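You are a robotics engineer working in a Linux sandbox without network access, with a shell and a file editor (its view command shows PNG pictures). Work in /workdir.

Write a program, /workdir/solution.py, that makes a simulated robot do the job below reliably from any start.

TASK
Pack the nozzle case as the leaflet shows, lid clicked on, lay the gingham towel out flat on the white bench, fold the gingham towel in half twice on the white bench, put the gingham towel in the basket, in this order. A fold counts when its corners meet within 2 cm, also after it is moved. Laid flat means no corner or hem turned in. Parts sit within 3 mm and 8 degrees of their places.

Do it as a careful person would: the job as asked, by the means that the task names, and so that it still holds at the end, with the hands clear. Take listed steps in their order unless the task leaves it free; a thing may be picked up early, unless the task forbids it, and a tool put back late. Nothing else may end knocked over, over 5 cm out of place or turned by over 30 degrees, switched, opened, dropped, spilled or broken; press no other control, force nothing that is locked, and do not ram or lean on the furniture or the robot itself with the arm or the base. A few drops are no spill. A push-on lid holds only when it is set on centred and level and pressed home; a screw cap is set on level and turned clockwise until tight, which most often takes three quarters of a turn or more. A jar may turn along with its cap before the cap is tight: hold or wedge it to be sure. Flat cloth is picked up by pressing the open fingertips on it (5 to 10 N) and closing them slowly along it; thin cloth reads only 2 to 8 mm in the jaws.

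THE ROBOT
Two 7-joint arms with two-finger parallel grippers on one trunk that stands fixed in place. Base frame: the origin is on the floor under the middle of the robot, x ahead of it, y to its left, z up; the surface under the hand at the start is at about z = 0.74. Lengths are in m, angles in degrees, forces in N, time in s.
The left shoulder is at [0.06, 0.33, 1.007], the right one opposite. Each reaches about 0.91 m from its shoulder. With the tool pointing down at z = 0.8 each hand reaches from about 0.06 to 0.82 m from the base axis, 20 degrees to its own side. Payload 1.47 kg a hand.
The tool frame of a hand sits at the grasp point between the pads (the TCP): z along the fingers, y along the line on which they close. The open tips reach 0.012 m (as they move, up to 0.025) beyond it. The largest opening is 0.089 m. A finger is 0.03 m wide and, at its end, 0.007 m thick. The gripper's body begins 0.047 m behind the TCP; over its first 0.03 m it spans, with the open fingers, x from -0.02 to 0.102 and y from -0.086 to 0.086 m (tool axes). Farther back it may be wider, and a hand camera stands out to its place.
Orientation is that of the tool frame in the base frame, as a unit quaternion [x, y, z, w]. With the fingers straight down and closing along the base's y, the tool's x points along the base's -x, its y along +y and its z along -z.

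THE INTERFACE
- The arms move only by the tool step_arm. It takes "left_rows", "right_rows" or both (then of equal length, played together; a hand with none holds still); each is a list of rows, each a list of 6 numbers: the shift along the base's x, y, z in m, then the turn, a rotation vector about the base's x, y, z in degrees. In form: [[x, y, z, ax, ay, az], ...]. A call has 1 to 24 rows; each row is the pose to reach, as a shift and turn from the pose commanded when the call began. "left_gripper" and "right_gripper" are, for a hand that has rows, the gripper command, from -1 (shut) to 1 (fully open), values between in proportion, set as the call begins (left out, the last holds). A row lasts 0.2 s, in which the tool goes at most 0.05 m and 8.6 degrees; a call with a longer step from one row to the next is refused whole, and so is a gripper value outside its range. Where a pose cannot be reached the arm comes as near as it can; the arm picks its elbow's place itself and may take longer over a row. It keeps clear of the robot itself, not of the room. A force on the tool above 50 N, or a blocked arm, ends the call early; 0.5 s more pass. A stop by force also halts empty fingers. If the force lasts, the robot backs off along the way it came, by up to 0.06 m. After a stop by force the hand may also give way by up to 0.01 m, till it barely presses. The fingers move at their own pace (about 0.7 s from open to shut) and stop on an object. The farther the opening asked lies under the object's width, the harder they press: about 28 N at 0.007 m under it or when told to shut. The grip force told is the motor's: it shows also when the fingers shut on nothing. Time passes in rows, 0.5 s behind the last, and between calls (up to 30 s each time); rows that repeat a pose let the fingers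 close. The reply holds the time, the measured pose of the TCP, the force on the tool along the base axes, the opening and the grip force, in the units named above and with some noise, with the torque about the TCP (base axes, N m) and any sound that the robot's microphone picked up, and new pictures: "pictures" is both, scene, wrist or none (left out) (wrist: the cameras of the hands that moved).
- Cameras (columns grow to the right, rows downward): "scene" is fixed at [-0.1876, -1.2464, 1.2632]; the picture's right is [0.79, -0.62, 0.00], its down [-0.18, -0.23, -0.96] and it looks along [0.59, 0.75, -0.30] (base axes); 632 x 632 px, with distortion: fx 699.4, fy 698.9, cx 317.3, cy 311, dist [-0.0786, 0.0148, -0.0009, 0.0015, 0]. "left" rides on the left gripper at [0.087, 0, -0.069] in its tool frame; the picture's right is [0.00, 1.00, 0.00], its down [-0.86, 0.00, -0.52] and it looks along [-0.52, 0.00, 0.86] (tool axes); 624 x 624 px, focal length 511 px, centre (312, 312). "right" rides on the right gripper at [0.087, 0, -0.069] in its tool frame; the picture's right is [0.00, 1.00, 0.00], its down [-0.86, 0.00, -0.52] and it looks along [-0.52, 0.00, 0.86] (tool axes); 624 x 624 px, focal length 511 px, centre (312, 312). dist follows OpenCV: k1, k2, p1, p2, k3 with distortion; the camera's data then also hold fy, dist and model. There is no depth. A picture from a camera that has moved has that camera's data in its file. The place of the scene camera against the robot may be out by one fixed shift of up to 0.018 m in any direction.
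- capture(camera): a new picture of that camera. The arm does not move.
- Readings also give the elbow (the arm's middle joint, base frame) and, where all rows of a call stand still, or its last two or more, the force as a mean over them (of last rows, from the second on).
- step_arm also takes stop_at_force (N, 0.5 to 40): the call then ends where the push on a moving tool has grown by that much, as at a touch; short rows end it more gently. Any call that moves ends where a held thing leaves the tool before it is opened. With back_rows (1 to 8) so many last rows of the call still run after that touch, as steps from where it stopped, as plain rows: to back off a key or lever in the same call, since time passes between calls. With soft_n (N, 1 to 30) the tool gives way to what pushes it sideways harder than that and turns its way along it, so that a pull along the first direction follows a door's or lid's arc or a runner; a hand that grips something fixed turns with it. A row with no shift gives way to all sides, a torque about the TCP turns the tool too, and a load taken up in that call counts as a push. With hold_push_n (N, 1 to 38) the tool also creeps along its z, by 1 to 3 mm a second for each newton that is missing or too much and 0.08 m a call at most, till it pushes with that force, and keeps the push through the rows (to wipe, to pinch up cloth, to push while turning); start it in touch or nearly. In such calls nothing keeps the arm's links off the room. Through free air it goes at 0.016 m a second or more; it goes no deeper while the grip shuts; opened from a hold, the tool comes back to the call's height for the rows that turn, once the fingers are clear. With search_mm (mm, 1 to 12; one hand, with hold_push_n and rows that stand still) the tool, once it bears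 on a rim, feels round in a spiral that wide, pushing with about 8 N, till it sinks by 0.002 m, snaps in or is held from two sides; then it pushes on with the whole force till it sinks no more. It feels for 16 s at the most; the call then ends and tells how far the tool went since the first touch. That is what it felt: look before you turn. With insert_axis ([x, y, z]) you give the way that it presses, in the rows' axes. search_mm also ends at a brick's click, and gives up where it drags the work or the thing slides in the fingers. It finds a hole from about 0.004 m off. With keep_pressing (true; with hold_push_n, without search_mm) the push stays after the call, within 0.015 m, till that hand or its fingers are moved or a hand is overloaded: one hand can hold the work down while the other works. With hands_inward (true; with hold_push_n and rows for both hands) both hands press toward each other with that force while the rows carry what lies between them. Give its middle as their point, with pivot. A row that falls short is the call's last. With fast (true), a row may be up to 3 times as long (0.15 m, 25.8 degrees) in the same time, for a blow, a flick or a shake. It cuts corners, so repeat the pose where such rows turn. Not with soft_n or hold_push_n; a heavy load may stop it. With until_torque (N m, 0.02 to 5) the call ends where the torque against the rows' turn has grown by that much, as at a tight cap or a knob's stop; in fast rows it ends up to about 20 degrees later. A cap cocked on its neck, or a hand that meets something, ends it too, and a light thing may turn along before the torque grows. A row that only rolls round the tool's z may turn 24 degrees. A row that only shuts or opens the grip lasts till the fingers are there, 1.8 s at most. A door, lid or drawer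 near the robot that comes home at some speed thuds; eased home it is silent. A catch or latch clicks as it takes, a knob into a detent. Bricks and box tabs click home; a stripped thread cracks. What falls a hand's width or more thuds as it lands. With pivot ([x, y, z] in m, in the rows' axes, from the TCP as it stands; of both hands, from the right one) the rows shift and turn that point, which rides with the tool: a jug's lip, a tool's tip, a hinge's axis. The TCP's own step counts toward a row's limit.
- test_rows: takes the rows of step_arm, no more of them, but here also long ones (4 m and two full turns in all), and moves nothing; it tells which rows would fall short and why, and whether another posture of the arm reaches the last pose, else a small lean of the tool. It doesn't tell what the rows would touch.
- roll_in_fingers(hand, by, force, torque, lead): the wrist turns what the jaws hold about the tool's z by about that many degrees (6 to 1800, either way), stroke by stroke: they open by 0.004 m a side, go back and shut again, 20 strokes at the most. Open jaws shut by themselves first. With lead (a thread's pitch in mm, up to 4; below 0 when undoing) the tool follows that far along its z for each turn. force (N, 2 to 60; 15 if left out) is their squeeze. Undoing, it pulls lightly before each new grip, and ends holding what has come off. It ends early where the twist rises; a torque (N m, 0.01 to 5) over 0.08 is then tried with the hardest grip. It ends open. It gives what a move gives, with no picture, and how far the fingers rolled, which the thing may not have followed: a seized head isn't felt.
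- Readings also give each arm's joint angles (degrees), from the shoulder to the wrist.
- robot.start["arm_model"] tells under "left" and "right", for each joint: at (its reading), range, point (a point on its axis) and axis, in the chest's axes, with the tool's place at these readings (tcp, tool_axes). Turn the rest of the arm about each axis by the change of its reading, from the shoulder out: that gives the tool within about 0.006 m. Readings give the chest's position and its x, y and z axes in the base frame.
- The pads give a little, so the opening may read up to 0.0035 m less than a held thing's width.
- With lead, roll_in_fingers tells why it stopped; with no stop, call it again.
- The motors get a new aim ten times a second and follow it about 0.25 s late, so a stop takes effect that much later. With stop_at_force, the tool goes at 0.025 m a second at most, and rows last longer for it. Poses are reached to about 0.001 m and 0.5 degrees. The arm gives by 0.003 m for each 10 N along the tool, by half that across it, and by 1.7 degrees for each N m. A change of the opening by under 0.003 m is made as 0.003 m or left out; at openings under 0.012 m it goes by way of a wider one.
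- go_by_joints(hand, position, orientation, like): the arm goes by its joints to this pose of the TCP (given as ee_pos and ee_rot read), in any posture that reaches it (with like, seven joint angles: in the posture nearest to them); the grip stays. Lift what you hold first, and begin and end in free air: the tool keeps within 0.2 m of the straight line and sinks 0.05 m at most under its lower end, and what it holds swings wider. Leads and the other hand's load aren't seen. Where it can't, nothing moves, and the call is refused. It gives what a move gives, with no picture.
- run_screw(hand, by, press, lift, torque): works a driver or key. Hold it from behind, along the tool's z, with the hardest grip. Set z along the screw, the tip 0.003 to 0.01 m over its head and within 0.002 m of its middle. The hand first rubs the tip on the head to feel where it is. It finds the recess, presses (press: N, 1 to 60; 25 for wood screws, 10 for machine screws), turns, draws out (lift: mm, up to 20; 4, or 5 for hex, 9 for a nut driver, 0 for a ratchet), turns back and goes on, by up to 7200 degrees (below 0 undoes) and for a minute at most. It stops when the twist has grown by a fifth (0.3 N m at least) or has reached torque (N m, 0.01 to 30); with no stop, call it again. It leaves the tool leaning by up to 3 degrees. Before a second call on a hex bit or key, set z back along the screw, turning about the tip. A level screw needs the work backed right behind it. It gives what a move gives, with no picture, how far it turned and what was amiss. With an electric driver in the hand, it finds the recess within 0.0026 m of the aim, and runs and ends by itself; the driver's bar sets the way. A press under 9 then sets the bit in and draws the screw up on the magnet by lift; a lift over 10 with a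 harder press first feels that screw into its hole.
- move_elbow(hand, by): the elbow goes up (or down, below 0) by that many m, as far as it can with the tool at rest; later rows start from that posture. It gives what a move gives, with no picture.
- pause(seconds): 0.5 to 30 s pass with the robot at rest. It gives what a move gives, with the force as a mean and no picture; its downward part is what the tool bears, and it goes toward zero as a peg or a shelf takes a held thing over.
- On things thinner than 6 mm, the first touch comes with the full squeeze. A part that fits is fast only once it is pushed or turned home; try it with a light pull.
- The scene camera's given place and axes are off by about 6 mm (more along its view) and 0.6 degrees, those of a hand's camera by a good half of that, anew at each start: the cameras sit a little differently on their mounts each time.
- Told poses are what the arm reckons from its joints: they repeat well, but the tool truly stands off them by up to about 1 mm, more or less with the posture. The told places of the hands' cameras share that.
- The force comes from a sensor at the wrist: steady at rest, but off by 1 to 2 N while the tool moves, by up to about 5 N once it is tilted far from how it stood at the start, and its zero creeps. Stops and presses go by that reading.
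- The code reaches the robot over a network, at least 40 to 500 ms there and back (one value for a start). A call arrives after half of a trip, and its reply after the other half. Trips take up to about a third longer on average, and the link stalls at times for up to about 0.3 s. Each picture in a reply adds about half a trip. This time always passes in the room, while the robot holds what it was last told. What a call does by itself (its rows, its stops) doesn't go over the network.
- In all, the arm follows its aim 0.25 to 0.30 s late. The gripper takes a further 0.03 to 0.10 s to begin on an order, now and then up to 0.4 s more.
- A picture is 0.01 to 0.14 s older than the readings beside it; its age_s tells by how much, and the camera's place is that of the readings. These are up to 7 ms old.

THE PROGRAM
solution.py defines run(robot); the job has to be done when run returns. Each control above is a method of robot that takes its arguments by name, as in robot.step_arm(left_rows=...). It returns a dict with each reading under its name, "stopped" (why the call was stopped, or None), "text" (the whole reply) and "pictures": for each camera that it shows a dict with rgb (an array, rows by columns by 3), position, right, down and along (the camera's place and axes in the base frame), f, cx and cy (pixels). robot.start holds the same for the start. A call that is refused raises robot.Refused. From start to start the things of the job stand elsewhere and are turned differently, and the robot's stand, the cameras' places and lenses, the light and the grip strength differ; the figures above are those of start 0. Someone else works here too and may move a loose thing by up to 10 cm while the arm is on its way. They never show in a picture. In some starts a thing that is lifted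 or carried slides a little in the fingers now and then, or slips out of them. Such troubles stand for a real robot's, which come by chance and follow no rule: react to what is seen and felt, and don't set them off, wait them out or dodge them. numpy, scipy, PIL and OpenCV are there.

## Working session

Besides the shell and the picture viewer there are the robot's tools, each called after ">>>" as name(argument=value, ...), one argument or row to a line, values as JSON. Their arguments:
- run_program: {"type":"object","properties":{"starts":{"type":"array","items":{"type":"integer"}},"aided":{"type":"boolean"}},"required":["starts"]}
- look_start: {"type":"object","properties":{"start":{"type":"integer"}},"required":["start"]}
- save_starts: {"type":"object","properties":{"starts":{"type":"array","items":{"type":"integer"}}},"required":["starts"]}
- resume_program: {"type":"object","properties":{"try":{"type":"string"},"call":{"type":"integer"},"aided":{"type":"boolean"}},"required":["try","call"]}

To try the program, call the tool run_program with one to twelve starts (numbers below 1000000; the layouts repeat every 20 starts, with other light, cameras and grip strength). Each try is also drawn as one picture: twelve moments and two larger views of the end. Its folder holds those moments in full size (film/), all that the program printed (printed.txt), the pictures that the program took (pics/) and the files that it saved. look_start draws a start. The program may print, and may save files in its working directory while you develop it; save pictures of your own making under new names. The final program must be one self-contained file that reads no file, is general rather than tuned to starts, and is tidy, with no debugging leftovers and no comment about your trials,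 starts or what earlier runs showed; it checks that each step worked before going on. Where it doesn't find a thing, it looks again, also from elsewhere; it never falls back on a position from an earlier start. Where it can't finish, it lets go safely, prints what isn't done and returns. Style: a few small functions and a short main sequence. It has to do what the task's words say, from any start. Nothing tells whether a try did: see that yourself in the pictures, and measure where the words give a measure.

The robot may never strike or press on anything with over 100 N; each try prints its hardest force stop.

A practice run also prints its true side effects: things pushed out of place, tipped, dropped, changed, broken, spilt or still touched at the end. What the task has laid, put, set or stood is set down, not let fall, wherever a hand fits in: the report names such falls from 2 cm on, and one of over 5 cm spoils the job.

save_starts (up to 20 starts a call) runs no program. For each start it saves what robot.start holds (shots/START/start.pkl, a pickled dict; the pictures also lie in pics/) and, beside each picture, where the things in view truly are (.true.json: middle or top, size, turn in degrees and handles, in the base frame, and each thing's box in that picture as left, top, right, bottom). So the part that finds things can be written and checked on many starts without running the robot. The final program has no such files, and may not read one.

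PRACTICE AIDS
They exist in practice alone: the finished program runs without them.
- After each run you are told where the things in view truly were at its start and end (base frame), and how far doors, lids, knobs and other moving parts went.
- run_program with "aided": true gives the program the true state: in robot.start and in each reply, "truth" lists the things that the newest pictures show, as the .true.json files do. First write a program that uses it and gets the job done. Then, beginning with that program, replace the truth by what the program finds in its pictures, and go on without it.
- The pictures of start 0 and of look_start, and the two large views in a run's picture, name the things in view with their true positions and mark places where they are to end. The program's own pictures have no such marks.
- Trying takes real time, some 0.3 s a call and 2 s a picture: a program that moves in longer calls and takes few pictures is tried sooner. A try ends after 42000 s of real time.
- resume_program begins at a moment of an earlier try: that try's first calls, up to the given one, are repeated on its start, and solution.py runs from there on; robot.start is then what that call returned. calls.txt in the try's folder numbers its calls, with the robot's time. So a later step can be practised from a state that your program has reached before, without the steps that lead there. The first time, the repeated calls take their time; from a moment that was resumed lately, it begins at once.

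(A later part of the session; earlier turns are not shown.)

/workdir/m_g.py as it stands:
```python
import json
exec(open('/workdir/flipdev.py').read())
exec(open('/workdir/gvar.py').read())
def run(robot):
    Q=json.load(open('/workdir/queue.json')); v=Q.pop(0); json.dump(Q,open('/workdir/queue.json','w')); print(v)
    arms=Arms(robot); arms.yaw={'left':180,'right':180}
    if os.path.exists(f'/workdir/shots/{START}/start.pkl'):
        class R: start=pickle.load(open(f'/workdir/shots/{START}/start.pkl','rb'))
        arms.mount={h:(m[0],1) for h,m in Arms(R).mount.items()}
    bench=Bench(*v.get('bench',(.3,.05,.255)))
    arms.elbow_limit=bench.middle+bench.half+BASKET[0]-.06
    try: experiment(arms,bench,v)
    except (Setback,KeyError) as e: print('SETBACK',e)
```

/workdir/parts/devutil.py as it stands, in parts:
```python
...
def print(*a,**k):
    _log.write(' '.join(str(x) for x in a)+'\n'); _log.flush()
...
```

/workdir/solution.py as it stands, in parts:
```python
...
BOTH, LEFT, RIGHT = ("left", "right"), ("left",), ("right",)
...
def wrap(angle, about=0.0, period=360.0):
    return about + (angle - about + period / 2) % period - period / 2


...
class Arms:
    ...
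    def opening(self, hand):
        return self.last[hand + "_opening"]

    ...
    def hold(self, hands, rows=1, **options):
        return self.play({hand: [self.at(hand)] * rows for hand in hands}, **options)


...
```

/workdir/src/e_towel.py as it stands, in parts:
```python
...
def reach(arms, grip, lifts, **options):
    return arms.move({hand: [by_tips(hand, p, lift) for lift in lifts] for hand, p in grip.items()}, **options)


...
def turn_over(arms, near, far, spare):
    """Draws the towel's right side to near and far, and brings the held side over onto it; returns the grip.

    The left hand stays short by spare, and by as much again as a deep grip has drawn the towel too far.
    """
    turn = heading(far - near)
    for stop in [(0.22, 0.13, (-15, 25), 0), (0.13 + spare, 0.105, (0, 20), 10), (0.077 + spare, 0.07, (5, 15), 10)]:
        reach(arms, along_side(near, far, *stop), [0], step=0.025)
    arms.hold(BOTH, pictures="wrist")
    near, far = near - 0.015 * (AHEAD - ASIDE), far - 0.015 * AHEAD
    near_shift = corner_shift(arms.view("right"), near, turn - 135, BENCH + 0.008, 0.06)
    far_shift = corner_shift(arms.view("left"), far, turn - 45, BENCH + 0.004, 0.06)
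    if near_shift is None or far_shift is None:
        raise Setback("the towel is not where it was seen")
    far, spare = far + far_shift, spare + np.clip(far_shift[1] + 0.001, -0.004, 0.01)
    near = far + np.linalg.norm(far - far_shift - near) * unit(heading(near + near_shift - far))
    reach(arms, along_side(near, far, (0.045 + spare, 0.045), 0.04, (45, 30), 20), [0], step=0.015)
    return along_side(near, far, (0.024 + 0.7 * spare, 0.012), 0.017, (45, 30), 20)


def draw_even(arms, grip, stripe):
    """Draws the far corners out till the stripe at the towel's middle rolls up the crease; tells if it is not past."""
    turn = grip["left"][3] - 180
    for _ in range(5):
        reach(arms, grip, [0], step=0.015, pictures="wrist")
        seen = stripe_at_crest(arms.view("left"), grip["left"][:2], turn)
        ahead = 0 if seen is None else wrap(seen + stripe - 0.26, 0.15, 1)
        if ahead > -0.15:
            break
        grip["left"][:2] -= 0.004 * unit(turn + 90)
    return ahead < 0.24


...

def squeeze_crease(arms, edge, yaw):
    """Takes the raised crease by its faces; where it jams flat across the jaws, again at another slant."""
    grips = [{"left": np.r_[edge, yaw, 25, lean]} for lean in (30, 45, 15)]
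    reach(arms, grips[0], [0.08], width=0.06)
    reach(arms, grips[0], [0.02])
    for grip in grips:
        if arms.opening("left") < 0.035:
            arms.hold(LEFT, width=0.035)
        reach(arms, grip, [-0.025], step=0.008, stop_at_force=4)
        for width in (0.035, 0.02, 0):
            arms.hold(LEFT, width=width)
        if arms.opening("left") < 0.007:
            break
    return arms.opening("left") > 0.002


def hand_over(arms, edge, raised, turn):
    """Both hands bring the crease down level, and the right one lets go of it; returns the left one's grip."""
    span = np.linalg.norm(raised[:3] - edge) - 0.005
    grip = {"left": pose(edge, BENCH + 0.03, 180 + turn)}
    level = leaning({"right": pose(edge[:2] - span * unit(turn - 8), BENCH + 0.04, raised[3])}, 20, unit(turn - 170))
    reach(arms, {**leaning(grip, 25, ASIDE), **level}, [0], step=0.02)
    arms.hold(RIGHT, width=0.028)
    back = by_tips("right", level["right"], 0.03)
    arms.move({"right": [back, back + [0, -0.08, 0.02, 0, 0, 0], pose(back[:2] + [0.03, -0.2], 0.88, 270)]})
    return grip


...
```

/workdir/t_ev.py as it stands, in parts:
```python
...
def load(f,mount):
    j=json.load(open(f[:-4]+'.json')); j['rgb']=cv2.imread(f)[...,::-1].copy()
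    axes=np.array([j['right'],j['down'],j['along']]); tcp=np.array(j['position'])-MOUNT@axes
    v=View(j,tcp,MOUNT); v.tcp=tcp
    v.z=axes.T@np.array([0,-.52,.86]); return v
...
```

View /workdir/v/a.png

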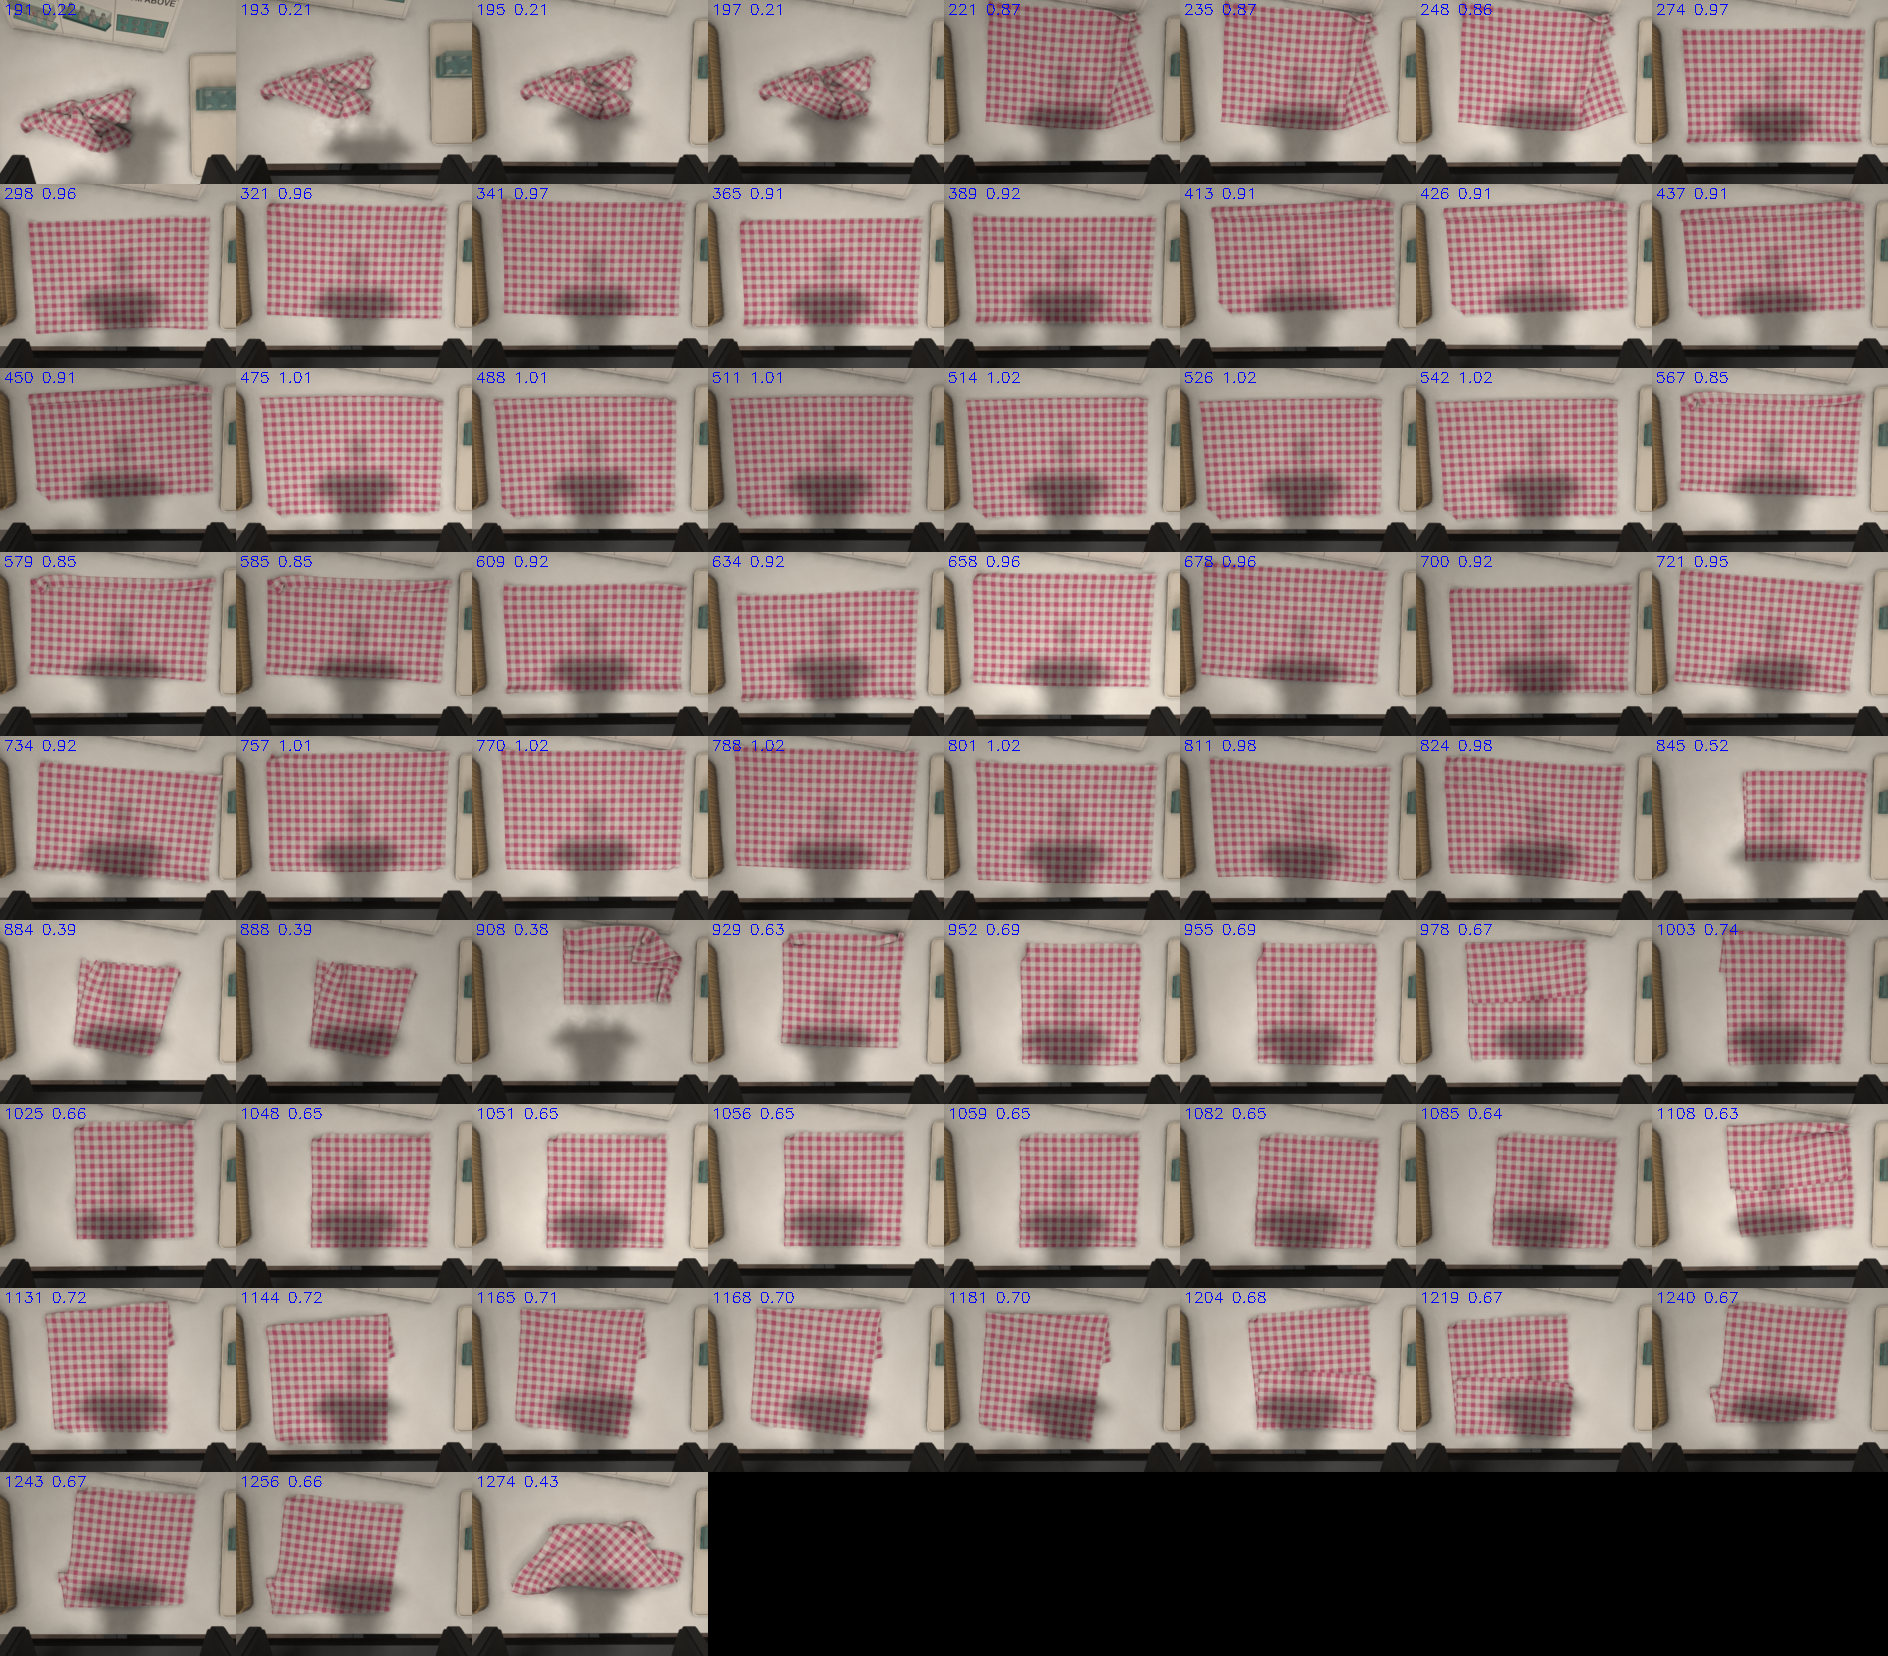

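```bash
cd /workdir; cp -r src src_bak_147; python3 - <<'E'
p='src/e_towel.py'; s=open(p).read()
def rep(a,b):
    global s
    assert s.count(a)==1,a
    s=s.replace(a,b)
rep("(0.024 + 0.7 * spare, 0.012), 0.017","(0.02 + 0.7 * spare, 0.009), 0.017")
rep("""wrap(seen + stripe - 0.26, 0.15, 1)
        if ahead > -0.15:""","""wrap(seen + stripe - 0.42, 0.07, 1)
        if ahead > -0.06:""")
rep("return ahead < 0.24","return ahead < 0.2")
a=s.index("def squeeze_crease"); b=s.index("def hand_over")
s=s[:a]+'''def shuts_freely(arms):
    """Shuts the left hand in stages; cloth that jams flat across the jaws keeps them apart or makes them creep."""
    for width in (0.035, 0.02, 0):
        began = arms.last["time_s"]
        arms.hold(LEFT, width=width)
        if arms.last["time_s"] - began > 4:
            return False
    return arms.opening("left") < 0.007


def squeeze_crease(arms, edge, yaw):
    """Takes the raised crease by its faces; where it jams, again at another slant."""
    grips = [{"left": np.r_[edge, yaw, 25, lean]} for lean in (30, 45, 15, 45)]
    reach(arms, grips[0], [0.08], width=0.06)
    reach(arms, grips[0], [0.02])
    for grip in grips:
        reach(arms, grip, [-0.025], step=0.008, stop_at_force=4)
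        if shuts_freely(arms):
            return arms.opening("left") > 0.002
        arms.hold(LEFT, width=0.035)
    return False


'''+s[b:]
open(p,'w').write(s)
E
python3 build.py; diff final_147.py solution.py; awk 'length>120' solution.py; grep -l '"time_s"\|time_s' *.py | head -5; python3 -c "
import pickle,glob
d=pickle.load(open(sorted(glob.glob('shots/*/start.pkl'))[0],'rb')); print([k for k in d])"; grep -h "time_s" m_g.py | head -3; cp solution.py final_148.py
```

```text
1307 lines
1124c1124
<     return along_side(near, far, (0.024 + 0.7 * spare, 0.012), 0.017, (45, 30), 20)
---
>     return along_side(near, far, (0.02 + 0.7 * spare, 0.009), 0.017, (45, 30), 20)
1133,1134c1133,1134
<         ahead = 0 if seen is None else wrap(seen + stripe - 0.26, 0.15, 1)
<         if ahead > -0.15:
---
>         ahead = 0 if seen is None else wrap(seen + stripe - 0.42, 0.07, 1)
>         if ahead > -0.06:
1137c1137
<     return ahead < 0.24
---
>     return ahead < 0.2
1198a1199,1208
> def shuts_freely(arms):
>     """Shuts the left hand in stages; cloth that jams flat across the jaws keeps them apart or makes them creep."""
>     for width in (0.035, 0.02, 0):
>         began = arms.last["time_s"]
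>         arms.hold(LEFT, width=width)
>         if arms.last["time_s"] - began > 4:
>             return False
>     return arms.opening("left") < 0.007
> 
> 
1200,1201c1210,1211
<     """Takes the raised crease by its faces; where it jams flat across the jaws, again at another slant."""
<     grips = [{"left": np.r_[edge, yaw, 25, lean]} for lean in (30, 45, 15)]
---
>     """Takes the raised crease by its faces; where it jams, again at another slant."""
>     grips = [{"left": np.r_[edge, yaw, 25, lean]} for lean in (30, 45, 15, 45)]
1205,1206d1214
<         if arms.opening("left") < 0.035:
<             arms.hold(LEFT, width=0.035)
1208,1212c1216,1219
<         for width in (0.035, 0.02, 0):
<             arms.hold(LEFT, width=width)
<         if arms.opening("left") < 0.007:
<             break
<     return arms.opening("left") > 0.002
---
>         if shuts_freely(arms):
>             return arms.opening("left") > 0.002
>         arms.hold(LEFT, width=0.035)
>     return False
devhook.py
m_c3.py
m_c4.py
m_c5.py
m_cl.py
['stopped', 'text', 'time_s', 'left_ee_pos', 'left_ee_rot', 'left_contact_force', 'left_wrist_torque', 'left_opening', 'left_gripper_force', 'left_joint angles', 'left_elbow', 'right_ee_pos', 'right_ee_rot', 'right_contact_force', 'right_wrist_torque', 'right_opening', 'right_gripper_force', 'right_joint angles', 'right_elbow', 'chest position', 'chest axes', 'pictures', 'arm_model']
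```

>>> run_program(
  starts=[3044,3045,3046,3047,3048,3049,3050,3051,3052,3053,3054,3055],
)

```text
start 3044: the program ran to its end; ended at 673 s after 438 calls; force stops 0; side effects: none; picture: runs/148_start3044/film.png
truly, at the start (base frame, m): nozzle case middle [0.503, -0.43, 0.76], turned -88.0 degrees; large piping nozzle middle [0.416, -0.369, 0.764], turned -88.0 degrees; large piping nozzle middle [0.353, -0.414, 0.764], turned -88.0 degrees; large piping nozzle middle [0.419, -0.455, 0.764], turned -88.0 degrees; large piping nozzle middle [0.356, -0.5, 0.764], turned -88.0 degrees; small piping nozzle middle [0.351, -0.371, 0.759], turned -88.0 degrees; small piping nozzle middle [0.418, -0.412, 0.759], turned -88.0 degrees; small piping nozzle middle [0.354, -0.457, 0.759], turned -88.0 degrees; small piping nozzle middle [0.421, -0.498, 0.759], turned -88.0 degrees; nozzle case lid middle [0.588, -0.427, 0.769], turned -88.0 degrees; gingham towel middle [0.454, -0.077, 0.762], its own corners [[0.441, -0.052, 0.741], [0.523, -0.2, 0.745], [0.374, -0.182, 0.741], [0.417, 0.093, 0.761]], 21% lying open; white bench top [0.596, -0.055, 0.74], turned -90.0 degrees; draining tray middle [0.463, -0.432, 0.744], turned -88.0 degrees; nozzle leaflet middle [0.756, -0.03, 0.873], turned -81.0 degrees
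truly, at the end (base frame, m): nozzle case middle [0.512, -0.428, 0.76], turned -88.0 degrees; large piping nozzle middle [0.523, -0.408, 0.776], turned -86.0 degrees; large piping nozzle middle [0.521, -0.371, 0.776], turned -86.0 degrees; large piping nozzle middle [0.526, -0.483, 0.776], turned -88.0 degrees; large piping nozzle middle [0.524, -0.445, 0.776], turned -83.0 degrees; small piping nozzle middle [0.495, -0.373, 0.771], turned -87.0 degrees; small piping nozzle middle [0.498, -0.447, 0.771], turned -88.0 degrees; small piping nozzle middle [0.497, -0.41, 0.771], turned -89.0 degrees; small piping nozzle middle [0.499, -0.483, 0.771], turned -88.0 degrees; nozzle case lid middle [0.512, -0.428, 0.776], turned -88.0 degrees; gingham towel middle [0.467, 0.361, 0.749], its own corners [[0.576, 0.284, 0.751], [0.578, 0.291, 0.752], [0.573, 0.288, 0.746], [0.574, 0.284, 0.749]], 25% lying open; white bench top [0.596, -0.055, 0.74], turned -90.0 degrees; basket top [0.484, 0.351, 0.745], turned -87.0 degrees; nozzle leaflet middle [0.756, -0.03, 0.873], turned -81.0 degrees; draining tray middle [0.468, -0.432, 0.744], turned -88.0 degrees; basket middle [0.484, 0.351, 0.762], turned -87.0 degrees
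The case is packed and shut, and the towel lies folded in the basket.

start 3045: the program ran to its end; ended at 844 s after 523 calls; force stops 0; side effects: none; picture: runs/148_start3045/film.png
truly, at the start (base frame, m): nozzle case middle [0.551, -0.38, 0.76], turned -90.0 degrees; large piping nozzle middle [0.466, -0.316, 0.764], turned -90.0 degrees; large piping nozzle middle [0.401, -0.359, 0.764], turned -90.0 degrees; large piping nozzle middle [0.466, -0.402, 0.764], turned -90.0 degrees; large piping nozzle middle [0.401, -0.445, 0.764], turned -90.0 degrees; small piping nozzle middle [0.401, -0.316, 0.759], turned -90.0 degrees; small piping nozzle middle [0.466, -0.359, 0.759], turned -90.0 degrees; small piping nozzle middle [0.401, -0.402, 0.759], turned -90.0 degrees; small piping nozzle middle [0.466, -0.445, 0.759], turned -90.0 degrees; nozzle case lid middle [0.636, -0.38, 0.769], turned -90.0 degrees; gingham towel middle [0.504, -0.027, 0.762], its own corners [[0.491, -0.003, 0.741], [0.573, -0.15, 0.745], [0.424, -0.132, 0.741], [0.467, 0.143, 0.761]], 21% lying open; white bench top [0.646, -0.005, 0.74], turned -90.0 degrees; draining tray middle [0.511, -0.38, 0.744], turned -90.0 degrees
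truly, at the end (base frame, m): nozzle case middle [0.557, -0.379, 0.76], turned -90.0 degrees; large piping nozzle middle [0.568, -0.323, 0.776], turned -89.0 degrees; large piping nozzle middle [0.568, -0.36, 0.776], turned -85.0 degrees; large piping nozzle middle [0.568, -0.397, 0.776], turned -88.0 degrees; large piping nozzle middle [0.568, -0.435, 0.776], turned -90.0 degrees; small piping nozzle middle [0.542, -0.325, 0.771], turned -90.0 degrees; small piping nozzle middle [0.542, -0.362, 0.771], turned -91.0 degrees; small piping nozzle middle [0.543, -0.398, 0.771], turned -90.0 degrees; small piping nozzle middle [0.542, -0.435, 0.771], turned -90.0 degrees; nozzle case lid middle [0.557, -0.379, 0.776], turned -90.0 degrees; gingham towel middle [0.482, 0.422, 0.751], its own corners [[0.571, 0.334, 0.751], [0.6, 0.359, 0.747], [0.589, 0.356, 0.749], [0.594, 0.369, 0.751]], 27% lying open; white bench top [0.646, -0.005, 0.74], turned -90.0 degrees; basket top [0.498, 0.419, 0.745], turned -88.0 degrees; draining tray middle [0.514, -0.381, 0.744], turned -90.0 degrees; basket middle [0.498, 0.419, 0.762], turned -88.0 degrees; nozzle leaflet middle [0.816, -0.026, 0.873], turned -82.0 degrees
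The case is packed and shut, and the towel lies folded in the basket.

start 3046: the program ran to its end; ended at 616 s after 368 calls; force stops 0; side effects: none; picture: runs/148_start3046/film.png
truly, at the start (base frame, m): nozzle case middle [0.503, -0.208, 0.76], turned -94.0 degrees; large piping nozzle middle [0.423, -0.138, 0.764], turned -94.0 degrees; large piping nozzle middle [0.355, -0.177, 0.764], turned -94.0 degrees; large piping nozzle middle [0.417, -0.224, 0.764], turned -94.0 degrees; large piping nozzle middle [0.35, -0.263, 0.764], turned -94.0 degrees; small piping nozzle middle [0.358, -0.134, 0.759], turned -94.0 degrees; small piping nozzle middle [0.42, -0.181, 0.759], turned -94.0 degrees; small piping nozzle middle [0.352, -0.22, 0.759], turned -94.0 degrees; small piping nozzle middle [0.415, -0.267, 0.759], turned -94.0 degrees; nozzle case lid middle [0.588, -0.213, 0.769], turned -94.0 degrees; gingham towel middle [0.454, 0.123, 0.762], its own corners [[0.441, 0.147, 0.741], [0.523, 0.0, 0.745], [0.374, 0.018, 0.741], [0.417, 0.293, 0.761]], 21% lying open; white bench top [0.596, 0.145, 0.74], turned -90.0 degrees; basket top [0.476, 0.564, 0.745], turned -90.0 degrees; draining tray middle [0.464, -0.205, 0.744], turned -94.0 degrees; nozzle leaflet middle [0.773, 0.165, 0.873], turned -100.0 degrees; basket middle [0.476, 0.564, 0.762], turned -90.0 degrees
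truly, at the end (base frame, m): nozzle case middle [0.508, -0.207, 0.76], turned -93.0 degrees; large piping nozzle middle [0.523, -0.152, 0.776], turned -99.0 degrees; large piping nozzle middle [0.521, -0.189, 0.776], turned -96.0 degrees; large piping nozzle middle [0.519, -0.226, 0.776], turned -90.0 degrees; large piping nozzle middle [0.517, -0.262, 0.776], turned -99.0 degrees; small piping nozzle middle [0.501, -0.183, 0.776], turned -96.0 degrees; small piping nozzle middle [0.493, -0.224, 0.771], turned -63.0 degrees; small piping nozzle middle [0.504, -0.15, 0.776], turned -99.0 degrees; small piping nozzle middle [0.5, -0.256, 0.775], turned -97.0 degrees; nozzle case lid middle [0.508, -0.207, 0.776], turned -94.0 degrees; gingham towel middle [0.469, 0.57, 0.749], its own corners [[0.575, 0.489, 0.755], [0.577, 0.498, 0.762], [0.578, 0.491, 0.749], [0.579, 0.489, 0.754]], 26% lying open; white bench top [0.596, 0.145, 0.74], turned -90.0 degrees; basket top [0.476, 0.564, 0.745], turned -90.0 degrees; draining tray middle [0.467, -0.205, 0.744], turned -94.0 degrees; basket middle [0.476, 0.564, 0.762], turned -90.0 degrees; nozzle leaflet middle [0.773, 0.165, 0.873], turned -100.0 degrees
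The case is packed and shut, and the towel lies folded in the basket.

start 3047: the program ran to its end; ended at 795 s after 412 calls; force stops 0; side effects: none; picture: runs/148_start3047/film.png
truly, at the start (base frame, m): nozzle case middle [0.501, -0.234, 0.76], turned -92.0 degrees; large piping nozzle middle [0.418, -0.167, 0.764], turned -92.0 degrees; large piping nozzle middle [0.352, -0.208, 0.764], turned -92.0 degrees; large piping nozzle middle [0.415, -0.253, 0.764], turned -92.0 degrees; large piping nozzle middle [0.349, -0.294, 0.764], turned -92.0 degrees; small piping nozzle middle [0.353, -0.165, 0.759], turned -92.0 degrees; small piping nozzle middle [0.417, -0.21, 0.759], turned -92.0 degrees; small piping nozzle middle [0.35, -0.251, 0.759], turned -92.0 degrees; small piping nozzle middle [0.414, -0.296, 0.759], turned -92.0 degrees; nozzle case lid middle [0.586, -0.237, 0.769], turned -92.0 degrees; gingham towel middle [0.454, 0.123, 0.762], its own corners [[0.441, 0.147, 0.741], [0.523, 0.0, 0.745], [0.374, 0.018, 0.741], [0.417, 0.293, 0.761]], 21% lying open; white bench top [0.596, 0.145, 0.74], turned -90.0 degrees; basket top [0.471, 0.506, 0.745], turned -98.0 degrees; draining tray middle [0.461, -0.233, 0.744], turned -92.0 degrees; nozzle leaflet middle [0.778, 0.161, 0.873], turned -90.0 degrees; basket middle [0.471, 0.506, 0.762], turned -98.0 degrees
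truly, at the end (base frame, m): nozzle case middle [0.509, -0.235, 0.76], turned -92.0 degrees; large piping nozzle middle [0.521, -0.216, 0.776], turned -93.0 degrees; large piping nozzle middle [0.523, -0.179, 0.776], turned -91.0 degrees; large piping nozzle middle [0.52, -0.253, 0.776], turned -92.0 degrees; large piping nozzle middle [0.518, -0.291, 0.776], turned -92.0 degrees; small piping nozzle middle [0.492, -0.29, 0.771], turned -93.0 degrees; small piping nozzle middle [0.497, -0.18, 0.771], turned -92.0 degrees; small piping nozzle middle [0.494, -0.253, 0.771], turned -92.0 degrees; small piping nozzle middle [0.495, -0.216, 0.771], turned -93.0 degrees; nozzle case lid middle [0.509, -0.235, 0.776], turned -92.0 degrees; gingham towel middle [0.456, 0.525, 0.749], its own corners [[0.551, 0.431, 0.754], [0.555, 0.437, 0.754], [0.554, 0.439, 0.746], [0.549, 0.43, 0.75]], 26% lying open; white bench top [0.596, 0.145, 0.74], turned -90.0 degrees; basket top [0.471, 0.506, 0.745], turned -98.0 degrees; draining tray middle [0.467, -0.233, 0.744], turned -92.0 degrees; basket middle [0.471, 0.506, 0.762], turned -98.0 degrees; nozzle leaflet middle [0.778, 0.161, 0.873], turned -90.0 degrees
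The case is packed and shut, and the towel lies folded in the basket.

start 3048: the program ran to its end; ended at 741 s after 415 calls; force stops 0; side effects: none; picture: runs/148_start3048/film.png
truly, at the start (base frame, m): nozzle case middle [0.501, -0.28, 0.76], turned -90.0 degrees; large piping nozzle middle [0.416, -0.216, 0.764], turned -90.0 degrees; large piping nozzle middle [0.351, -0.259, 0.764], turned -90.0 degrees; large piping nozzle middle [0.416, -0.302, 0.764], turned -90.0 degrees; large piping nozzle middle [0.351, -0.345, 0.764], turned -90.0 degrees; small piping nozzle middle [0.351, -0.216, 0.759], turned -90.0 degrees; small piping nozzle middle [0.416, -0.259, 0.759], turned -90.0 degrees; small piping nozzle middle [0.351, -0.302, 0.759], turned -90.0 degrees; small piping nozzle middle [0.416, -0.345, 0.759], turned -90.0 degrees; nozzle case lid middle [0.586, -0.28, 0.769], turned -90.0 degrees; gingham towel middle [0.454, 0.073, 0.762], its own corners [[0.441, 0.097, 0.741], [0.523, -0.05, 0.745], [0.374, -0.032, 0.741], [0.417, 0.243, 0.761]], 21% lying open; white bench top [0.596, 0.095, 0.74], turned -90.0 degrees; basket top [0.427, 0.479, 0.745], turned -92.0 degrees; draining tray middle [0.461, -0.28, 0.744], turned -90.0 degrees
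truly, at the end (base frame, m): nozzle case middle [0.506, -0.276, 0.76], turned -89.0 degrees; large piping nozzle middle [0.517, -0.22, 0.776], turned -86.0 degrees; large piping nozzle middle [0.518, -0.294, 0.776], turned -86.0 degrees; large piping nozzle middle [0.518, -0.33, 0.776], turned -94.0 degrees; large piping nozzle middle [0.517, -0.257, 0.776], turned -88.0 degrees; small piping nozzle middle [0.492, -0.295, 0.771], turned -89.0 degrees; small piping nozzle middle [0.491, -0.257, 0.771], turned -94.0 degrees; small piping nozzle middle [0.491, -0.221, 0.771], turned -90.0 degrees; small piping nozzle middle [0.493, -0.331, 0.771], turned -96.0 degrees; nozzle case lid middle [0.506, -0.276, 0.776], turned -89.0 degrees; gingham towel middle [0.408, 0.484, 0.749], its own corners [[0.515, 0.399, 0.753], [0.518, 0.406, 0.755], [0.514, 0.406, 0.748], [0.518, 0.403, 0.75]], 26% lying open; basket top [0.427, 0.479, 0.745], turned -92.0 degrees; draining tray middle [0.46, -0.28, 0.744], turned -90.0 degrees; basket middle [0.427, 0.479, 0.762], turned -92.0 degrees; nozzle leaflet middle [0.785, 0.098, 0.873], turned -98.0 degrees
The case is packed and shut, and the towel lies folded in the basket.

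start 3049: the program ran to its end; ended at 806 s after 435 calls; force stops 0; side effects: none; picture: runs/148_start3049/film.png
truly, at the start (base frame, m): nozzle case middle [0.552, -0.368, 0.76], turned -88.0 degrees; large piping nozzle middle [0.465, -0.306, 0.764], turned -88.0 degrees; large piping nozzle middle [0.401, -0.352, 0.764], turned -88.0 degrees; large piping nozzle middle [0.468, -0.392, 0.764], turned -88.0 degrees; large piping nozzle middle [0.405, -0.438, 0.764], turned -88.0 degrees; small piping nozzle middle [0.4, -0.309, 0.759], turned -88.0 degrees; small piping nozzle middle [0.466, -0.349, 0.759], turned -88.0 degrees; small piping nozzle middle [0.403, -0.395, 0.759], turned -88.0 degrees; small piping nozzle middle [0.47, -0.435, 0.759], turned -88.0 degrees; nozzle case lid middle [0.637, -0.364, 0.769], turned -88.0 degrees; gingham towel middle [0.504, -0.027, 0.762], its own corners [[0.491, -0.003, 0.741], [0.573, -0.15, 0.745], [0.424, -0.132, 0.741], [0.467, 0.143, 0.761]], 21% lying open; white bench top [0.646, -0.005, 0.74], turned -90.0 degrees; basket top [0.512, 0.389, 0.745], turned -90.0 degrees; draining tray middle [0.512, -0.369, 0.744], turned -88.0 degrees; basket middle [0.512, 0.389, 0.762], turned -90.0 degrees; nozzle leaflet middle [0.817, 0.024, 0.873], turned -92.0 degrees
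truly, at the end (base frame, m): nozzle case middle [0.561, -0.368, 0.76], turned -88.0 degrees; large piping nozzle middle [0.57, -0.313, 0.776], turned -87.0 degrees; large piping nozzle middle [0.572, -0.348, 0.776], turned -89.0 degrees; large piping nozzle middle [0.573, -0.386, 0.776], turned -86.0 degrees; large piping nozzle middle [0.575, -0.423, 0.776], turned -88.0 degrees; small piping nozzle middle [0.544, -0.314, 0.771], turned -88.0 degrees; small piping nozzle middle [0.545, -0.351, 0.771], turned -88.0 degrees; small piping nozzle middle [0.547, -0.387, 0.771], turned -87.0 degrees; small piping nozzle middle [0.548, -0.425, 0.771], turned -88.0 degrees; nozzle case lid middle [0.561, -0.368, 0.776], turned -88.0 degrees; gingham towel middle [0.495, 0.407, 0.75], its own corners [[0.606, 0.333, 0.753], [0.61, 0.339, 0.753], [0.606, 0.34, 0.749], [0.604, 0.335, 0.751]], 25% lying open; white bench top [0.646, -0.005, 0.74], turned -90.0 degrees; basket top [0.512, 0.389, 0.745], turned -90.0 degrees; draining tray middle [0.514, -0.369, 0.744], turned -88.0 degrees; basket middle [0.512, 0.389, 0.762], turned -90.0 degrees; nozzle leaflet middle [0.817, 0.024, 0.873], turned -92.0 degrees
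The case is packed and shut, and the towel lies folded in the basket.

start 3050: the program ran to its end; ended at 785 s after 446 calls; force stops 1, the hardest at 50 N; side effects: none; picture: runs/148_start3050/film.png
truly, at the start (base frame, m): nozzle case middle [0.554, -0.278, 0.76], turned -92.0 degrees; large piping nozzle middle [0.472, -0.21, 0.764], turned -92.0 degrees; large piping nozzle middle [0.405, -0.25, 0.764], turned -92.0 degrees; large piping nozzle middle [0.468, -0.296, 0.764], turned -92.0 degrees; large piping nozzle middle [0.401, -0.336, 0.764], turned -92.0 degrees; small piping nozzle middle [0.407, -0.207, 0.759], turned -92.0 degrees; small piping nozzle middle [0.47, -0.253, 0.759], turned -92.0 degrees; small piping nozzle middle [0.403, -0.293, 0.759], turned -92.0 degrees; small piping nozzle middle [0.466, -0.339, 0.759], turned -92.0 degrees; nozzle case lid middle [0.639, -0.281, 0.769], turned -92.0 degrees; gingham towel middle [0.504, 0.073, 0.762], its own corners [[0.491, 0.097, 0.741], [0.573, -0.05, 0.745], [0.424, -0.032, 0.741], [0.467, 0.243, 0.761]], 21% lying open; white bench top [0.646, 0.095, 0.74], turned -90.0 degrees; basket top [0.479, 0.448, 0.745], turned -85.0 degrees; draining tray middle [0.514, -0.276, 0.744], turned -92.0 degrees; basket middle [0.479, 0.448, 0.762], turned -85.0 degrees; nozzle leaflet middle [0.805, 0.079, 0.873], turned -83.0 degrees
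truly, at the end (base frame, m): nozzle case middle [0.562, -0.277, 0.76], turned -92.0 degrees; large piping nozzle middle [0.574, -0.258, 0.776], turned -91.0 degrees; large piping nozzle middle [0.576, -0.222, 0.776], turned -92.0 degrees; large piping nozzle middle [0.573, -0.295, 0.776], turned -88.0 degrees; large piping nozzle middle [0.572, -0.333, 0.776], turned -92.0 degrees; small piping nozzle middle [0.549, -0.221, 0.771], turned -92.0 degrees; small piping nozzle middle [0.548, -0.258, 0.771], turned -93.0 degrees; small piping nozzle middle [0.546, -0.331, 0.771], turned -92.0 degrees; small piping nozzle middle [0.548, -0.295, 0.771], turned -92.0 degrees; nozzle case lid middle [0.562, -0.277, 0.776], turned -92.0 degrees; gingham towel middle [0.467, 0.457, 0.749], its own corners [[0.58, 0.385, 0.754], [0.581, 0.391, 0.754], [0.585, 0.39, 0.748], [0.585, 0.388, 0.754]], 26% lying open; white bench top [0.646, 0.095, 0.74], turned -90.0 degrees; basket top [0.479, 0.448, 0.745], turned -85.0 degrees; draining tray middle [0.518, -0.276, 0.744], turned -92.0 degrees; nozzle leaflet middle [0.805, 0.079, 0.873], turned -83.0 degrees; basket middle [0.479, 0.448, 0.762], turned -85.0 degrees
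The case is packed and shut, and the towel lies folded in the basket.

start 3051: the program ran to its end; ended at 622 s after 404 calls; force stops 0; side effects: none; picture: runs/148_start3051/film.png
truly, at the start (base frame, m): nozzle case middle [0.501, -0.28, 0.76], turned -90.0 degrees; large piping nozzle middle [0.416, -0.216, 0.764], turned -90.0 degrees; large piping nozzle middle [0.351, -0.259, 0.764], turned -90.0 degrees; large piping nozzle middle [0.416, -0.302, 0.764], turned -90.0 degrees; large piping nozzle middle [0.351, -0.345, 0.764], turned -90.0 degrees; small piping nozzle middle [0.351, -0.216, 0.759], turned -90.0 degrees; small piping nozzle middle [0.416, -0.259, 0.759], turned -90.0 degrees; small piping nozzle middle [0.351, -0.302, 0.759], turned -90.0 degrees; small piping nozzle middle [0.416, -0.345, 0.759], turned -90.0 degrees; nozzle case lid middle [0.586, -0.28, 0.769], turned -90.0 degrees; gingham towel middle [0.454, 0.073, 0.762], its own corners [[0.441, 0.097, 0.741], [0.523, -0.05, 0.745], [0.374, -0.032, 0.741], [0.417, 0.243, 0.761]], 21% lying open; white bench top [0.596, 0.095, 0.74], turned -90.0 degrees; basket top [0.441, 0.454, 0.745], turned -99.0 degrees; draining tray middle [0.461, -0.28, 0.744], turned -90.0 degrees
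truly, at the end (base frame, m): nozzle case middle [0.51, -0.277, 0.76], turned -90.0 degrees; large piping nozzle middle [0.522, -0.221, 0.776], turned -87.0 degrees; large piping nozzle middle [0.522, -0.258, 0.776], turned -88.0 degrees; large piping nozzle middle [0.522, -0.295, 0.776], turned -83.0 degrees; large piping nozzle middle [0.522, -0.332, 0.776], turned -90.0 degrees; small piping nozzle middle [0.496, -0.222, 0.771], turned -90.0 degrees; small piping nozzle middle [0.496, -0.333, 0.771], turned -90.0 degrees; nozzle case lid middle [0.51, -0.277, 0.776], turned -90.0 degrees; gingham towel middle [0.433, 0.46, 0.749], its own corners [[0.534, 0.368, 0.753], [0.531, 0.376, 0.754], [0.537, 0.372, 0.75], [0.536, 0.37, 0.752]], 26% lying open; basket top [0.441, 0.454, 0.745], turned -99.0 degrees; draining tray middle [0.465, -0.279, 0.744], turned -90.0 degrees; basket middle [0.441, 0.454, 0.762], turned -99.0 degrees; nozzle leaflet middle [0.78, 0.11, 0.873], turned -105.0 degrees
The case is packed and shut, and the towel lies folded in the basket.

start 3052: the program ran to its end; ended at 847 s after 433 calls; force stops 0; side effects: none; picture: runs/148_start3052/film.png
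truly, at the start (base frame, m): nozzle case middle [0.605, -0.347, 0.76], turned -91.0 degrees; large piping nozzle middle [0.521, -0.281, 0.764], turned -91.0 degrees; large piping nozzle middle [0.455, -0.323, 0.764], turned -91.0 degrees; large piping nozzle middle [0.52, -0.367, 0.764], turned -91.0 degrees; large piping nozzle middle [0.454, -0.409, 0.764], turned -91.0 degrees; small piping nozzle middle [0.456, -0.28, 0.759], turned -91.0 degrees; small piping nozzle middle [0.52, -0.324, 0.759], turned -91.0 degrees; small piping nozzle middle [0.455, -0.366, 0.759], turned -91.0 degrees; small piping nozzle middle [0.519, -0.41, 0.759], turned -91.0 degrees; nozzle case lid middle [0.69, -0.348, 0.769], turned -91.0 degrees; gingham towel middle [0.554, -0.027, 0.762], its own corners [[0.541, -0.003, 0.741], [0.623, -0.15, 0.745], [0.474, -0.132, 0.741], [0.517, 0.143, 0.761]], 21% lying open; white bench top [0.696, -0.005, 0.74], turned -90.0 degrees; draining tray middle [0.565, -0.346, 0.744], turned -91.0 degrees
truly, at the end (base frame, m): nozzle case middle [0.614, -0.346, 0.76], turned -92.0 degrees; large piping nozzle middle [0.625, -0.364, 0.776], turned -88.0 degrees; large piping nozzle middle [0.626, -0.327, 0.776], turned -85.0 degrees; large piping nozzle middle [0.627, -0.29, 0.776], turned -90.0 degrees; large piping nozzle middle [0.623, -0.401, 0.776], turned -92.0 degrees; small piping nozzle middle [0.601, -0.29, 0.771], turned -91.0 degrees; small piping nozzle middle [0.6, -0.327, 0.771], turned -91.0 degrees; small piping nozzle middle [0.598, -0.4, 0.771], turned -91.0 degrees; small piping nozzle middle [0.599, -0.363, 0.771], turned -91.0 degrees; nozzle case lid middle [0.614, -0.346, 0.776], turned -92.0 degrees; gingham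 towel middle [0.521, 0.383, 0.75], its own corners [[0.647, 0.345, 0.755], [0.647, 0.352, 0.755], [0.645, 0.328, 0.75], [0.648, 0.333, 0.759]], 25% lying open; white bench top [0.696, -0.005, 0.74], turned -90.0 degrees; basket top [0.534, 0.402, 0.745], turned -83.0 degrees; draining tray middle [0.569, -0.346, 0.744], turned -91.0 degrees; nozzle leaflet middle [0.863, -0.004, 0.873], turned -85.0 degrees; basket middle [0.534, 0.402, 0.762], turned -83.0 degrees
The case is packed and shut, and the towel lies folded in the basket.

start 3053: the program ran to its end; ended at 653 s after 410 calls; force stops 0; side effects: none; picture: runs/148_start3053/film.png
truly, at the start (base frame, m): nozzle case middle [0.453, -0.385, 0.76], turned -93.0 degrees; large piping nozzle middle [0.372, -0.316, 0.764], turned -93.0 degrees; large piping nozzle middle [0.305, -0.355, 0.764], turned -93.0 degrees; large piping nozzle middle [0.367, -0.402, 0.764], turned -93.0 degrees; large piping nozzle middle [0.3, -0.441, 0.764], turned -93.0 degrees; small piping nozzle middle [0.307, -0.312, 0.759], turned -93.0 degrees; small piping nozzle middle [0.37, -0.359, 0.759], turned -93.0 degrees; small piping nozzle middle [0.302, -0.398, 0.759], turned -93.0 degrees; small piping nozzle middle [0.365, -0.445, 0.759], turned -93.0 degrees; nozzle case lid middle [0.538, -0.39, 0.769], turned -93.0 degrees; gingham towel middle [0.404, -0.027, 0.762], its own corners [[0.391, -0.003, 0.741], [0.473, -0.15, 0.745], [0.324, -0.132, 0.741], [0.367, 0.143, 0.761]], 21% lying open; white bench top [0.546, -0.005, 0.74], turned -90.0 degrees; draining tray middle [0.413, -0.383, 0.744], turned -93.0 degrees; nozzle leaflet middle [0.716, -0.041, 0.873], turned -84.0 degrees
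truly, at the end (base frame, m): nozzle case middle [0.46, -0.384, 0.76], turned -93.0 degrees; large piping nozzle middle [0.472, -0.365, 0.776], turned -87.0 degrees; large piping nozzle middle [0.47, -0.402, 0.776], turned -94.0 degrees; large piping nozzle middle [0.469, -0.439, 0.776], turned -93.0 degrees; large piping nozzle middle [0.474, -0.328, 0.776], turned -93.0 degrees; small piping nozzle middle [0.445, -0.401, 0.771], turned -93.0 degrees; small piping nozzle middle [0.448, -0.328, 0.771], turned -93.0 degrees; small piping nozzle middle [0.443, -0.438, 0.771], turned -93.0 degrees; small piping nozzle middle [0.446, -0.365, 0.771], turned -93.0 degrees; nozzle case lid middle [0.46, -0.384, 0.776], turned -93.0 degrees; gingham towel middle [0.386, 0.376, 0.749], its own corners [[0.493, 0.293, 0.752], [0.494, 0.302, 0.752], [0.496, 0.302, 0.746], [0.498, 0.296, 0.752]], 26% lying open; white bench top [0.546, -0.005, 0.74], turned -90.0 degrees; basket top [0.399, 0.371, 0.745], turned -89.0 degrees; draining tray middle [0.417, -0.383, 0.744], turned -93.0 degrees; nozzle leaflet middle [0.716, -0.041, 0.873], turned -84.0 degrees; basket middle [0.399, 0.371, 0.762], turned -89.0 degrees
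The case is packed and shut, and the towel lies folded in the basket.

start 3054: the program ran to its end; ended at 701 s after 399 calls; force stops 0; side effects: none; picture: runs/148_start3054/film.png
truly, at the start (base frame, m): nozzle case middle [0.651, -0.28, 0.76], turned -90.0 degrees; large piping nozzle middle [0.566, -0.216, 0.764], turned -90.0 degrees; large piping nozzle middle [0.501, -0.259, 0.764], turned -90.0 degrees; large piping nozzle middle [0.566, -0.302, 0.764], turned -90.0 degrees; large piping nozzle middle [0.501, -0.345, 0.764], turned -90.0 degrees; small piping nozzle middle [0.501, -0.216, 0.759], turned -90.0 degrees; small piping nozzle middle [0.566, -0.259, 0.759], turned -90.0 degrees; small piping nozzle middle [0.501, -0.302, 0.759], turned -90.0 degrees; small piping nozzle middle [0.566, -0.345, 0.759], turned -90.0 degrees; nozzle case lid middle [0.736, -0.28, 0.769], turned -90.0 degrees; gingham towel middle [0.604, 0.073, 0.762], its own corners [[0.591, 0.097, 0.741], [0.673, -0.05, 0.745], [0.524, -0.032, 0.741], [0.567, 0.243, 0.761]], 21% lying open; white bench top [0.746, 0.095, 0.74], turned -90.0 degrees; draining tray middle [0.611, -0.28, 0.744], turned -90.0 degrees
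truly, at the end (base frame, m): nozzle case middle [0.662, -0.276, 0.76], turned -89.0 degrees; large piping nozzle middle [0.672, -0.22, 0.776], turned -85.0 degrees; large piping nozzle middle [0.673, -0.257, 0.776], turned -86.0 degrees; large piping nozzle middle [0.674, -0.294, 0.776], turned -88.0 degrees; large piping nozzle middle [0.675, -0.331, 0.776], turned -90.0 degrees; small piping nozzle middle [0.647, -0.221, 0.771], turned -89.0 degrees; small piping nozzle middle [0.647, -0.258, 0.771], turned -90.0 degrees; small piping nozzle middle [0.647, -0.295, 0.771], turned -91.0 degrees; small piping nozzle middle [0.648, -0.331, 0.771], turned -89.0 degrees; nozzle case lid middle [0.662, -0.276, 0.776], turned -89.0 degrees; gingham towel middle [0.578, 0.496, 0.749], its own corners [[0.692, 0.422, 0.753], [0.693, 0.432, 0.752], [0.688, 0.422, 0.746], [0.691, 0.422, 0.751]], 25% lying open; white bench top [0.746, 0.095, 0.74], turned -90.0 degrees; basket top [0.591, 0.497, 0.745], turned -88.0 degrees; draining tray middle [0.616, -0.279, 0.744], turned -90.0 degrees; basket middle [0.591, 0.497, 0.762], turned -88.0 degrees; nozzle leaflet middle [0.951, 0.118, 0.873], turned -86.0 degrees
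The case is packed and shut, and the towel lies folded in the basket.

start 3055: the program ran to its end; ended at 1071 s after 634 calls; force stops 0; side effects: none; picture: runs/148_start3055/film.png
truly, at the start (base frame, m): nozzle case middle [0.501, -0.28, 0.76], turned -90.0 degrees; large piping nozzle middle [0.416, -0.216, 0.764], turned -90.0 degrees; large piping nozzle middle [0.351, -0.259, 0.764], turned -90.0 degrees; large piping nozzle middle [0.416, -0.302, 0.764], turned -90.0 degrees; large piping nozzle middle [0.351, -0.345, 0.764], turned -90.0 degrees; small piping nozzle middle [0.351, -0.216, 0.759], turned -90.0 degrees; small piping nozzle middle [0.416, -0.259, 0.759], turned -90.0 degrees; small piping nozzle middle [0.351, -0.302, 0.759], turned -90.0 degrees; small piping nozzle middle [0.416, -0.345, 0.759], turned -90.0 degrees; nozzle case lid middle [0.586, -0.28, 0.769], turned -90.0 degrees; gingham towel middle [0.454, 0.073, 0.762], its own corners [[0.441, 0.097, 0.741], [0.523, -0.05, 0.745], [0.374, -0.032, 0.741], [0.417, 0.243, 0.761]], 21% lying open; white bench top [0.596, 0.095, 0.74], turned -90.0 degrees; draining tray middle [0.461, -0.28, 0.744], turned -90.0 degrees; nozzle leaflet middle [0.813, 0.062, 0.873], turned -88.0 degrees; basket middle [0.471, 0.496, 0.762], turned -87.0 degrees
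truly, at the end (base frame, m): nozzle case middle [0.51, -0.276, 0.76], turned -91.0 degrees; large piping nozzle middle [0.521, -0.294, 0.776], turned -86.0 degrees; large piping nozzle middle [0.521, -0.257, 0.776], turned -86.0 degrees; large piping nozzle middle [0.521, -0.331, 0.776], turned -90.0 degrees; large piping nozzle middle [0.522, -0.22, 0.776], turned -90.0 degrees; small piping nozzle middle [0.496, -0.221, 0.771], turned -90.0 degrees; small piping nozzle middle [0.495, -0.294, 0.771], turned -91.0 degrees; small piping nozzle middle [0.495, -0.258, 0.771], turned -89.0 degrees; small piping nozzle middle [0.495, -0.331, 0.771], turned -90.0 degrees; nozzle case lid middle [0.51, -0.276, 0.776], turned -91.0 degrees; gingham towel middle [0.464, 0.498, 0.749], its own corners [[0.581, 0.43, 0.757], [0.581, 0.435, 0.757], [0.581, 0.431, 0.746], [0.581, 0.43, 0.755]], 26% lying open; white bench top [0.596, 0.095, 0.74], turned -90.0 degrees; basket top [0.471, 0.496, 0.745], turned -87.0 degrees; draining tray middle [0.466, -0.279, 0.744], turned -90.0 degrees; basket middle [0.471, 0.496, 0.762], turned -87.0 degrees; nozzle leaflet middle [0.813, 0.062, 0.873], turned -88.0 degrees
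The case is packed and shut, and the towel lies folded in the basket.
```

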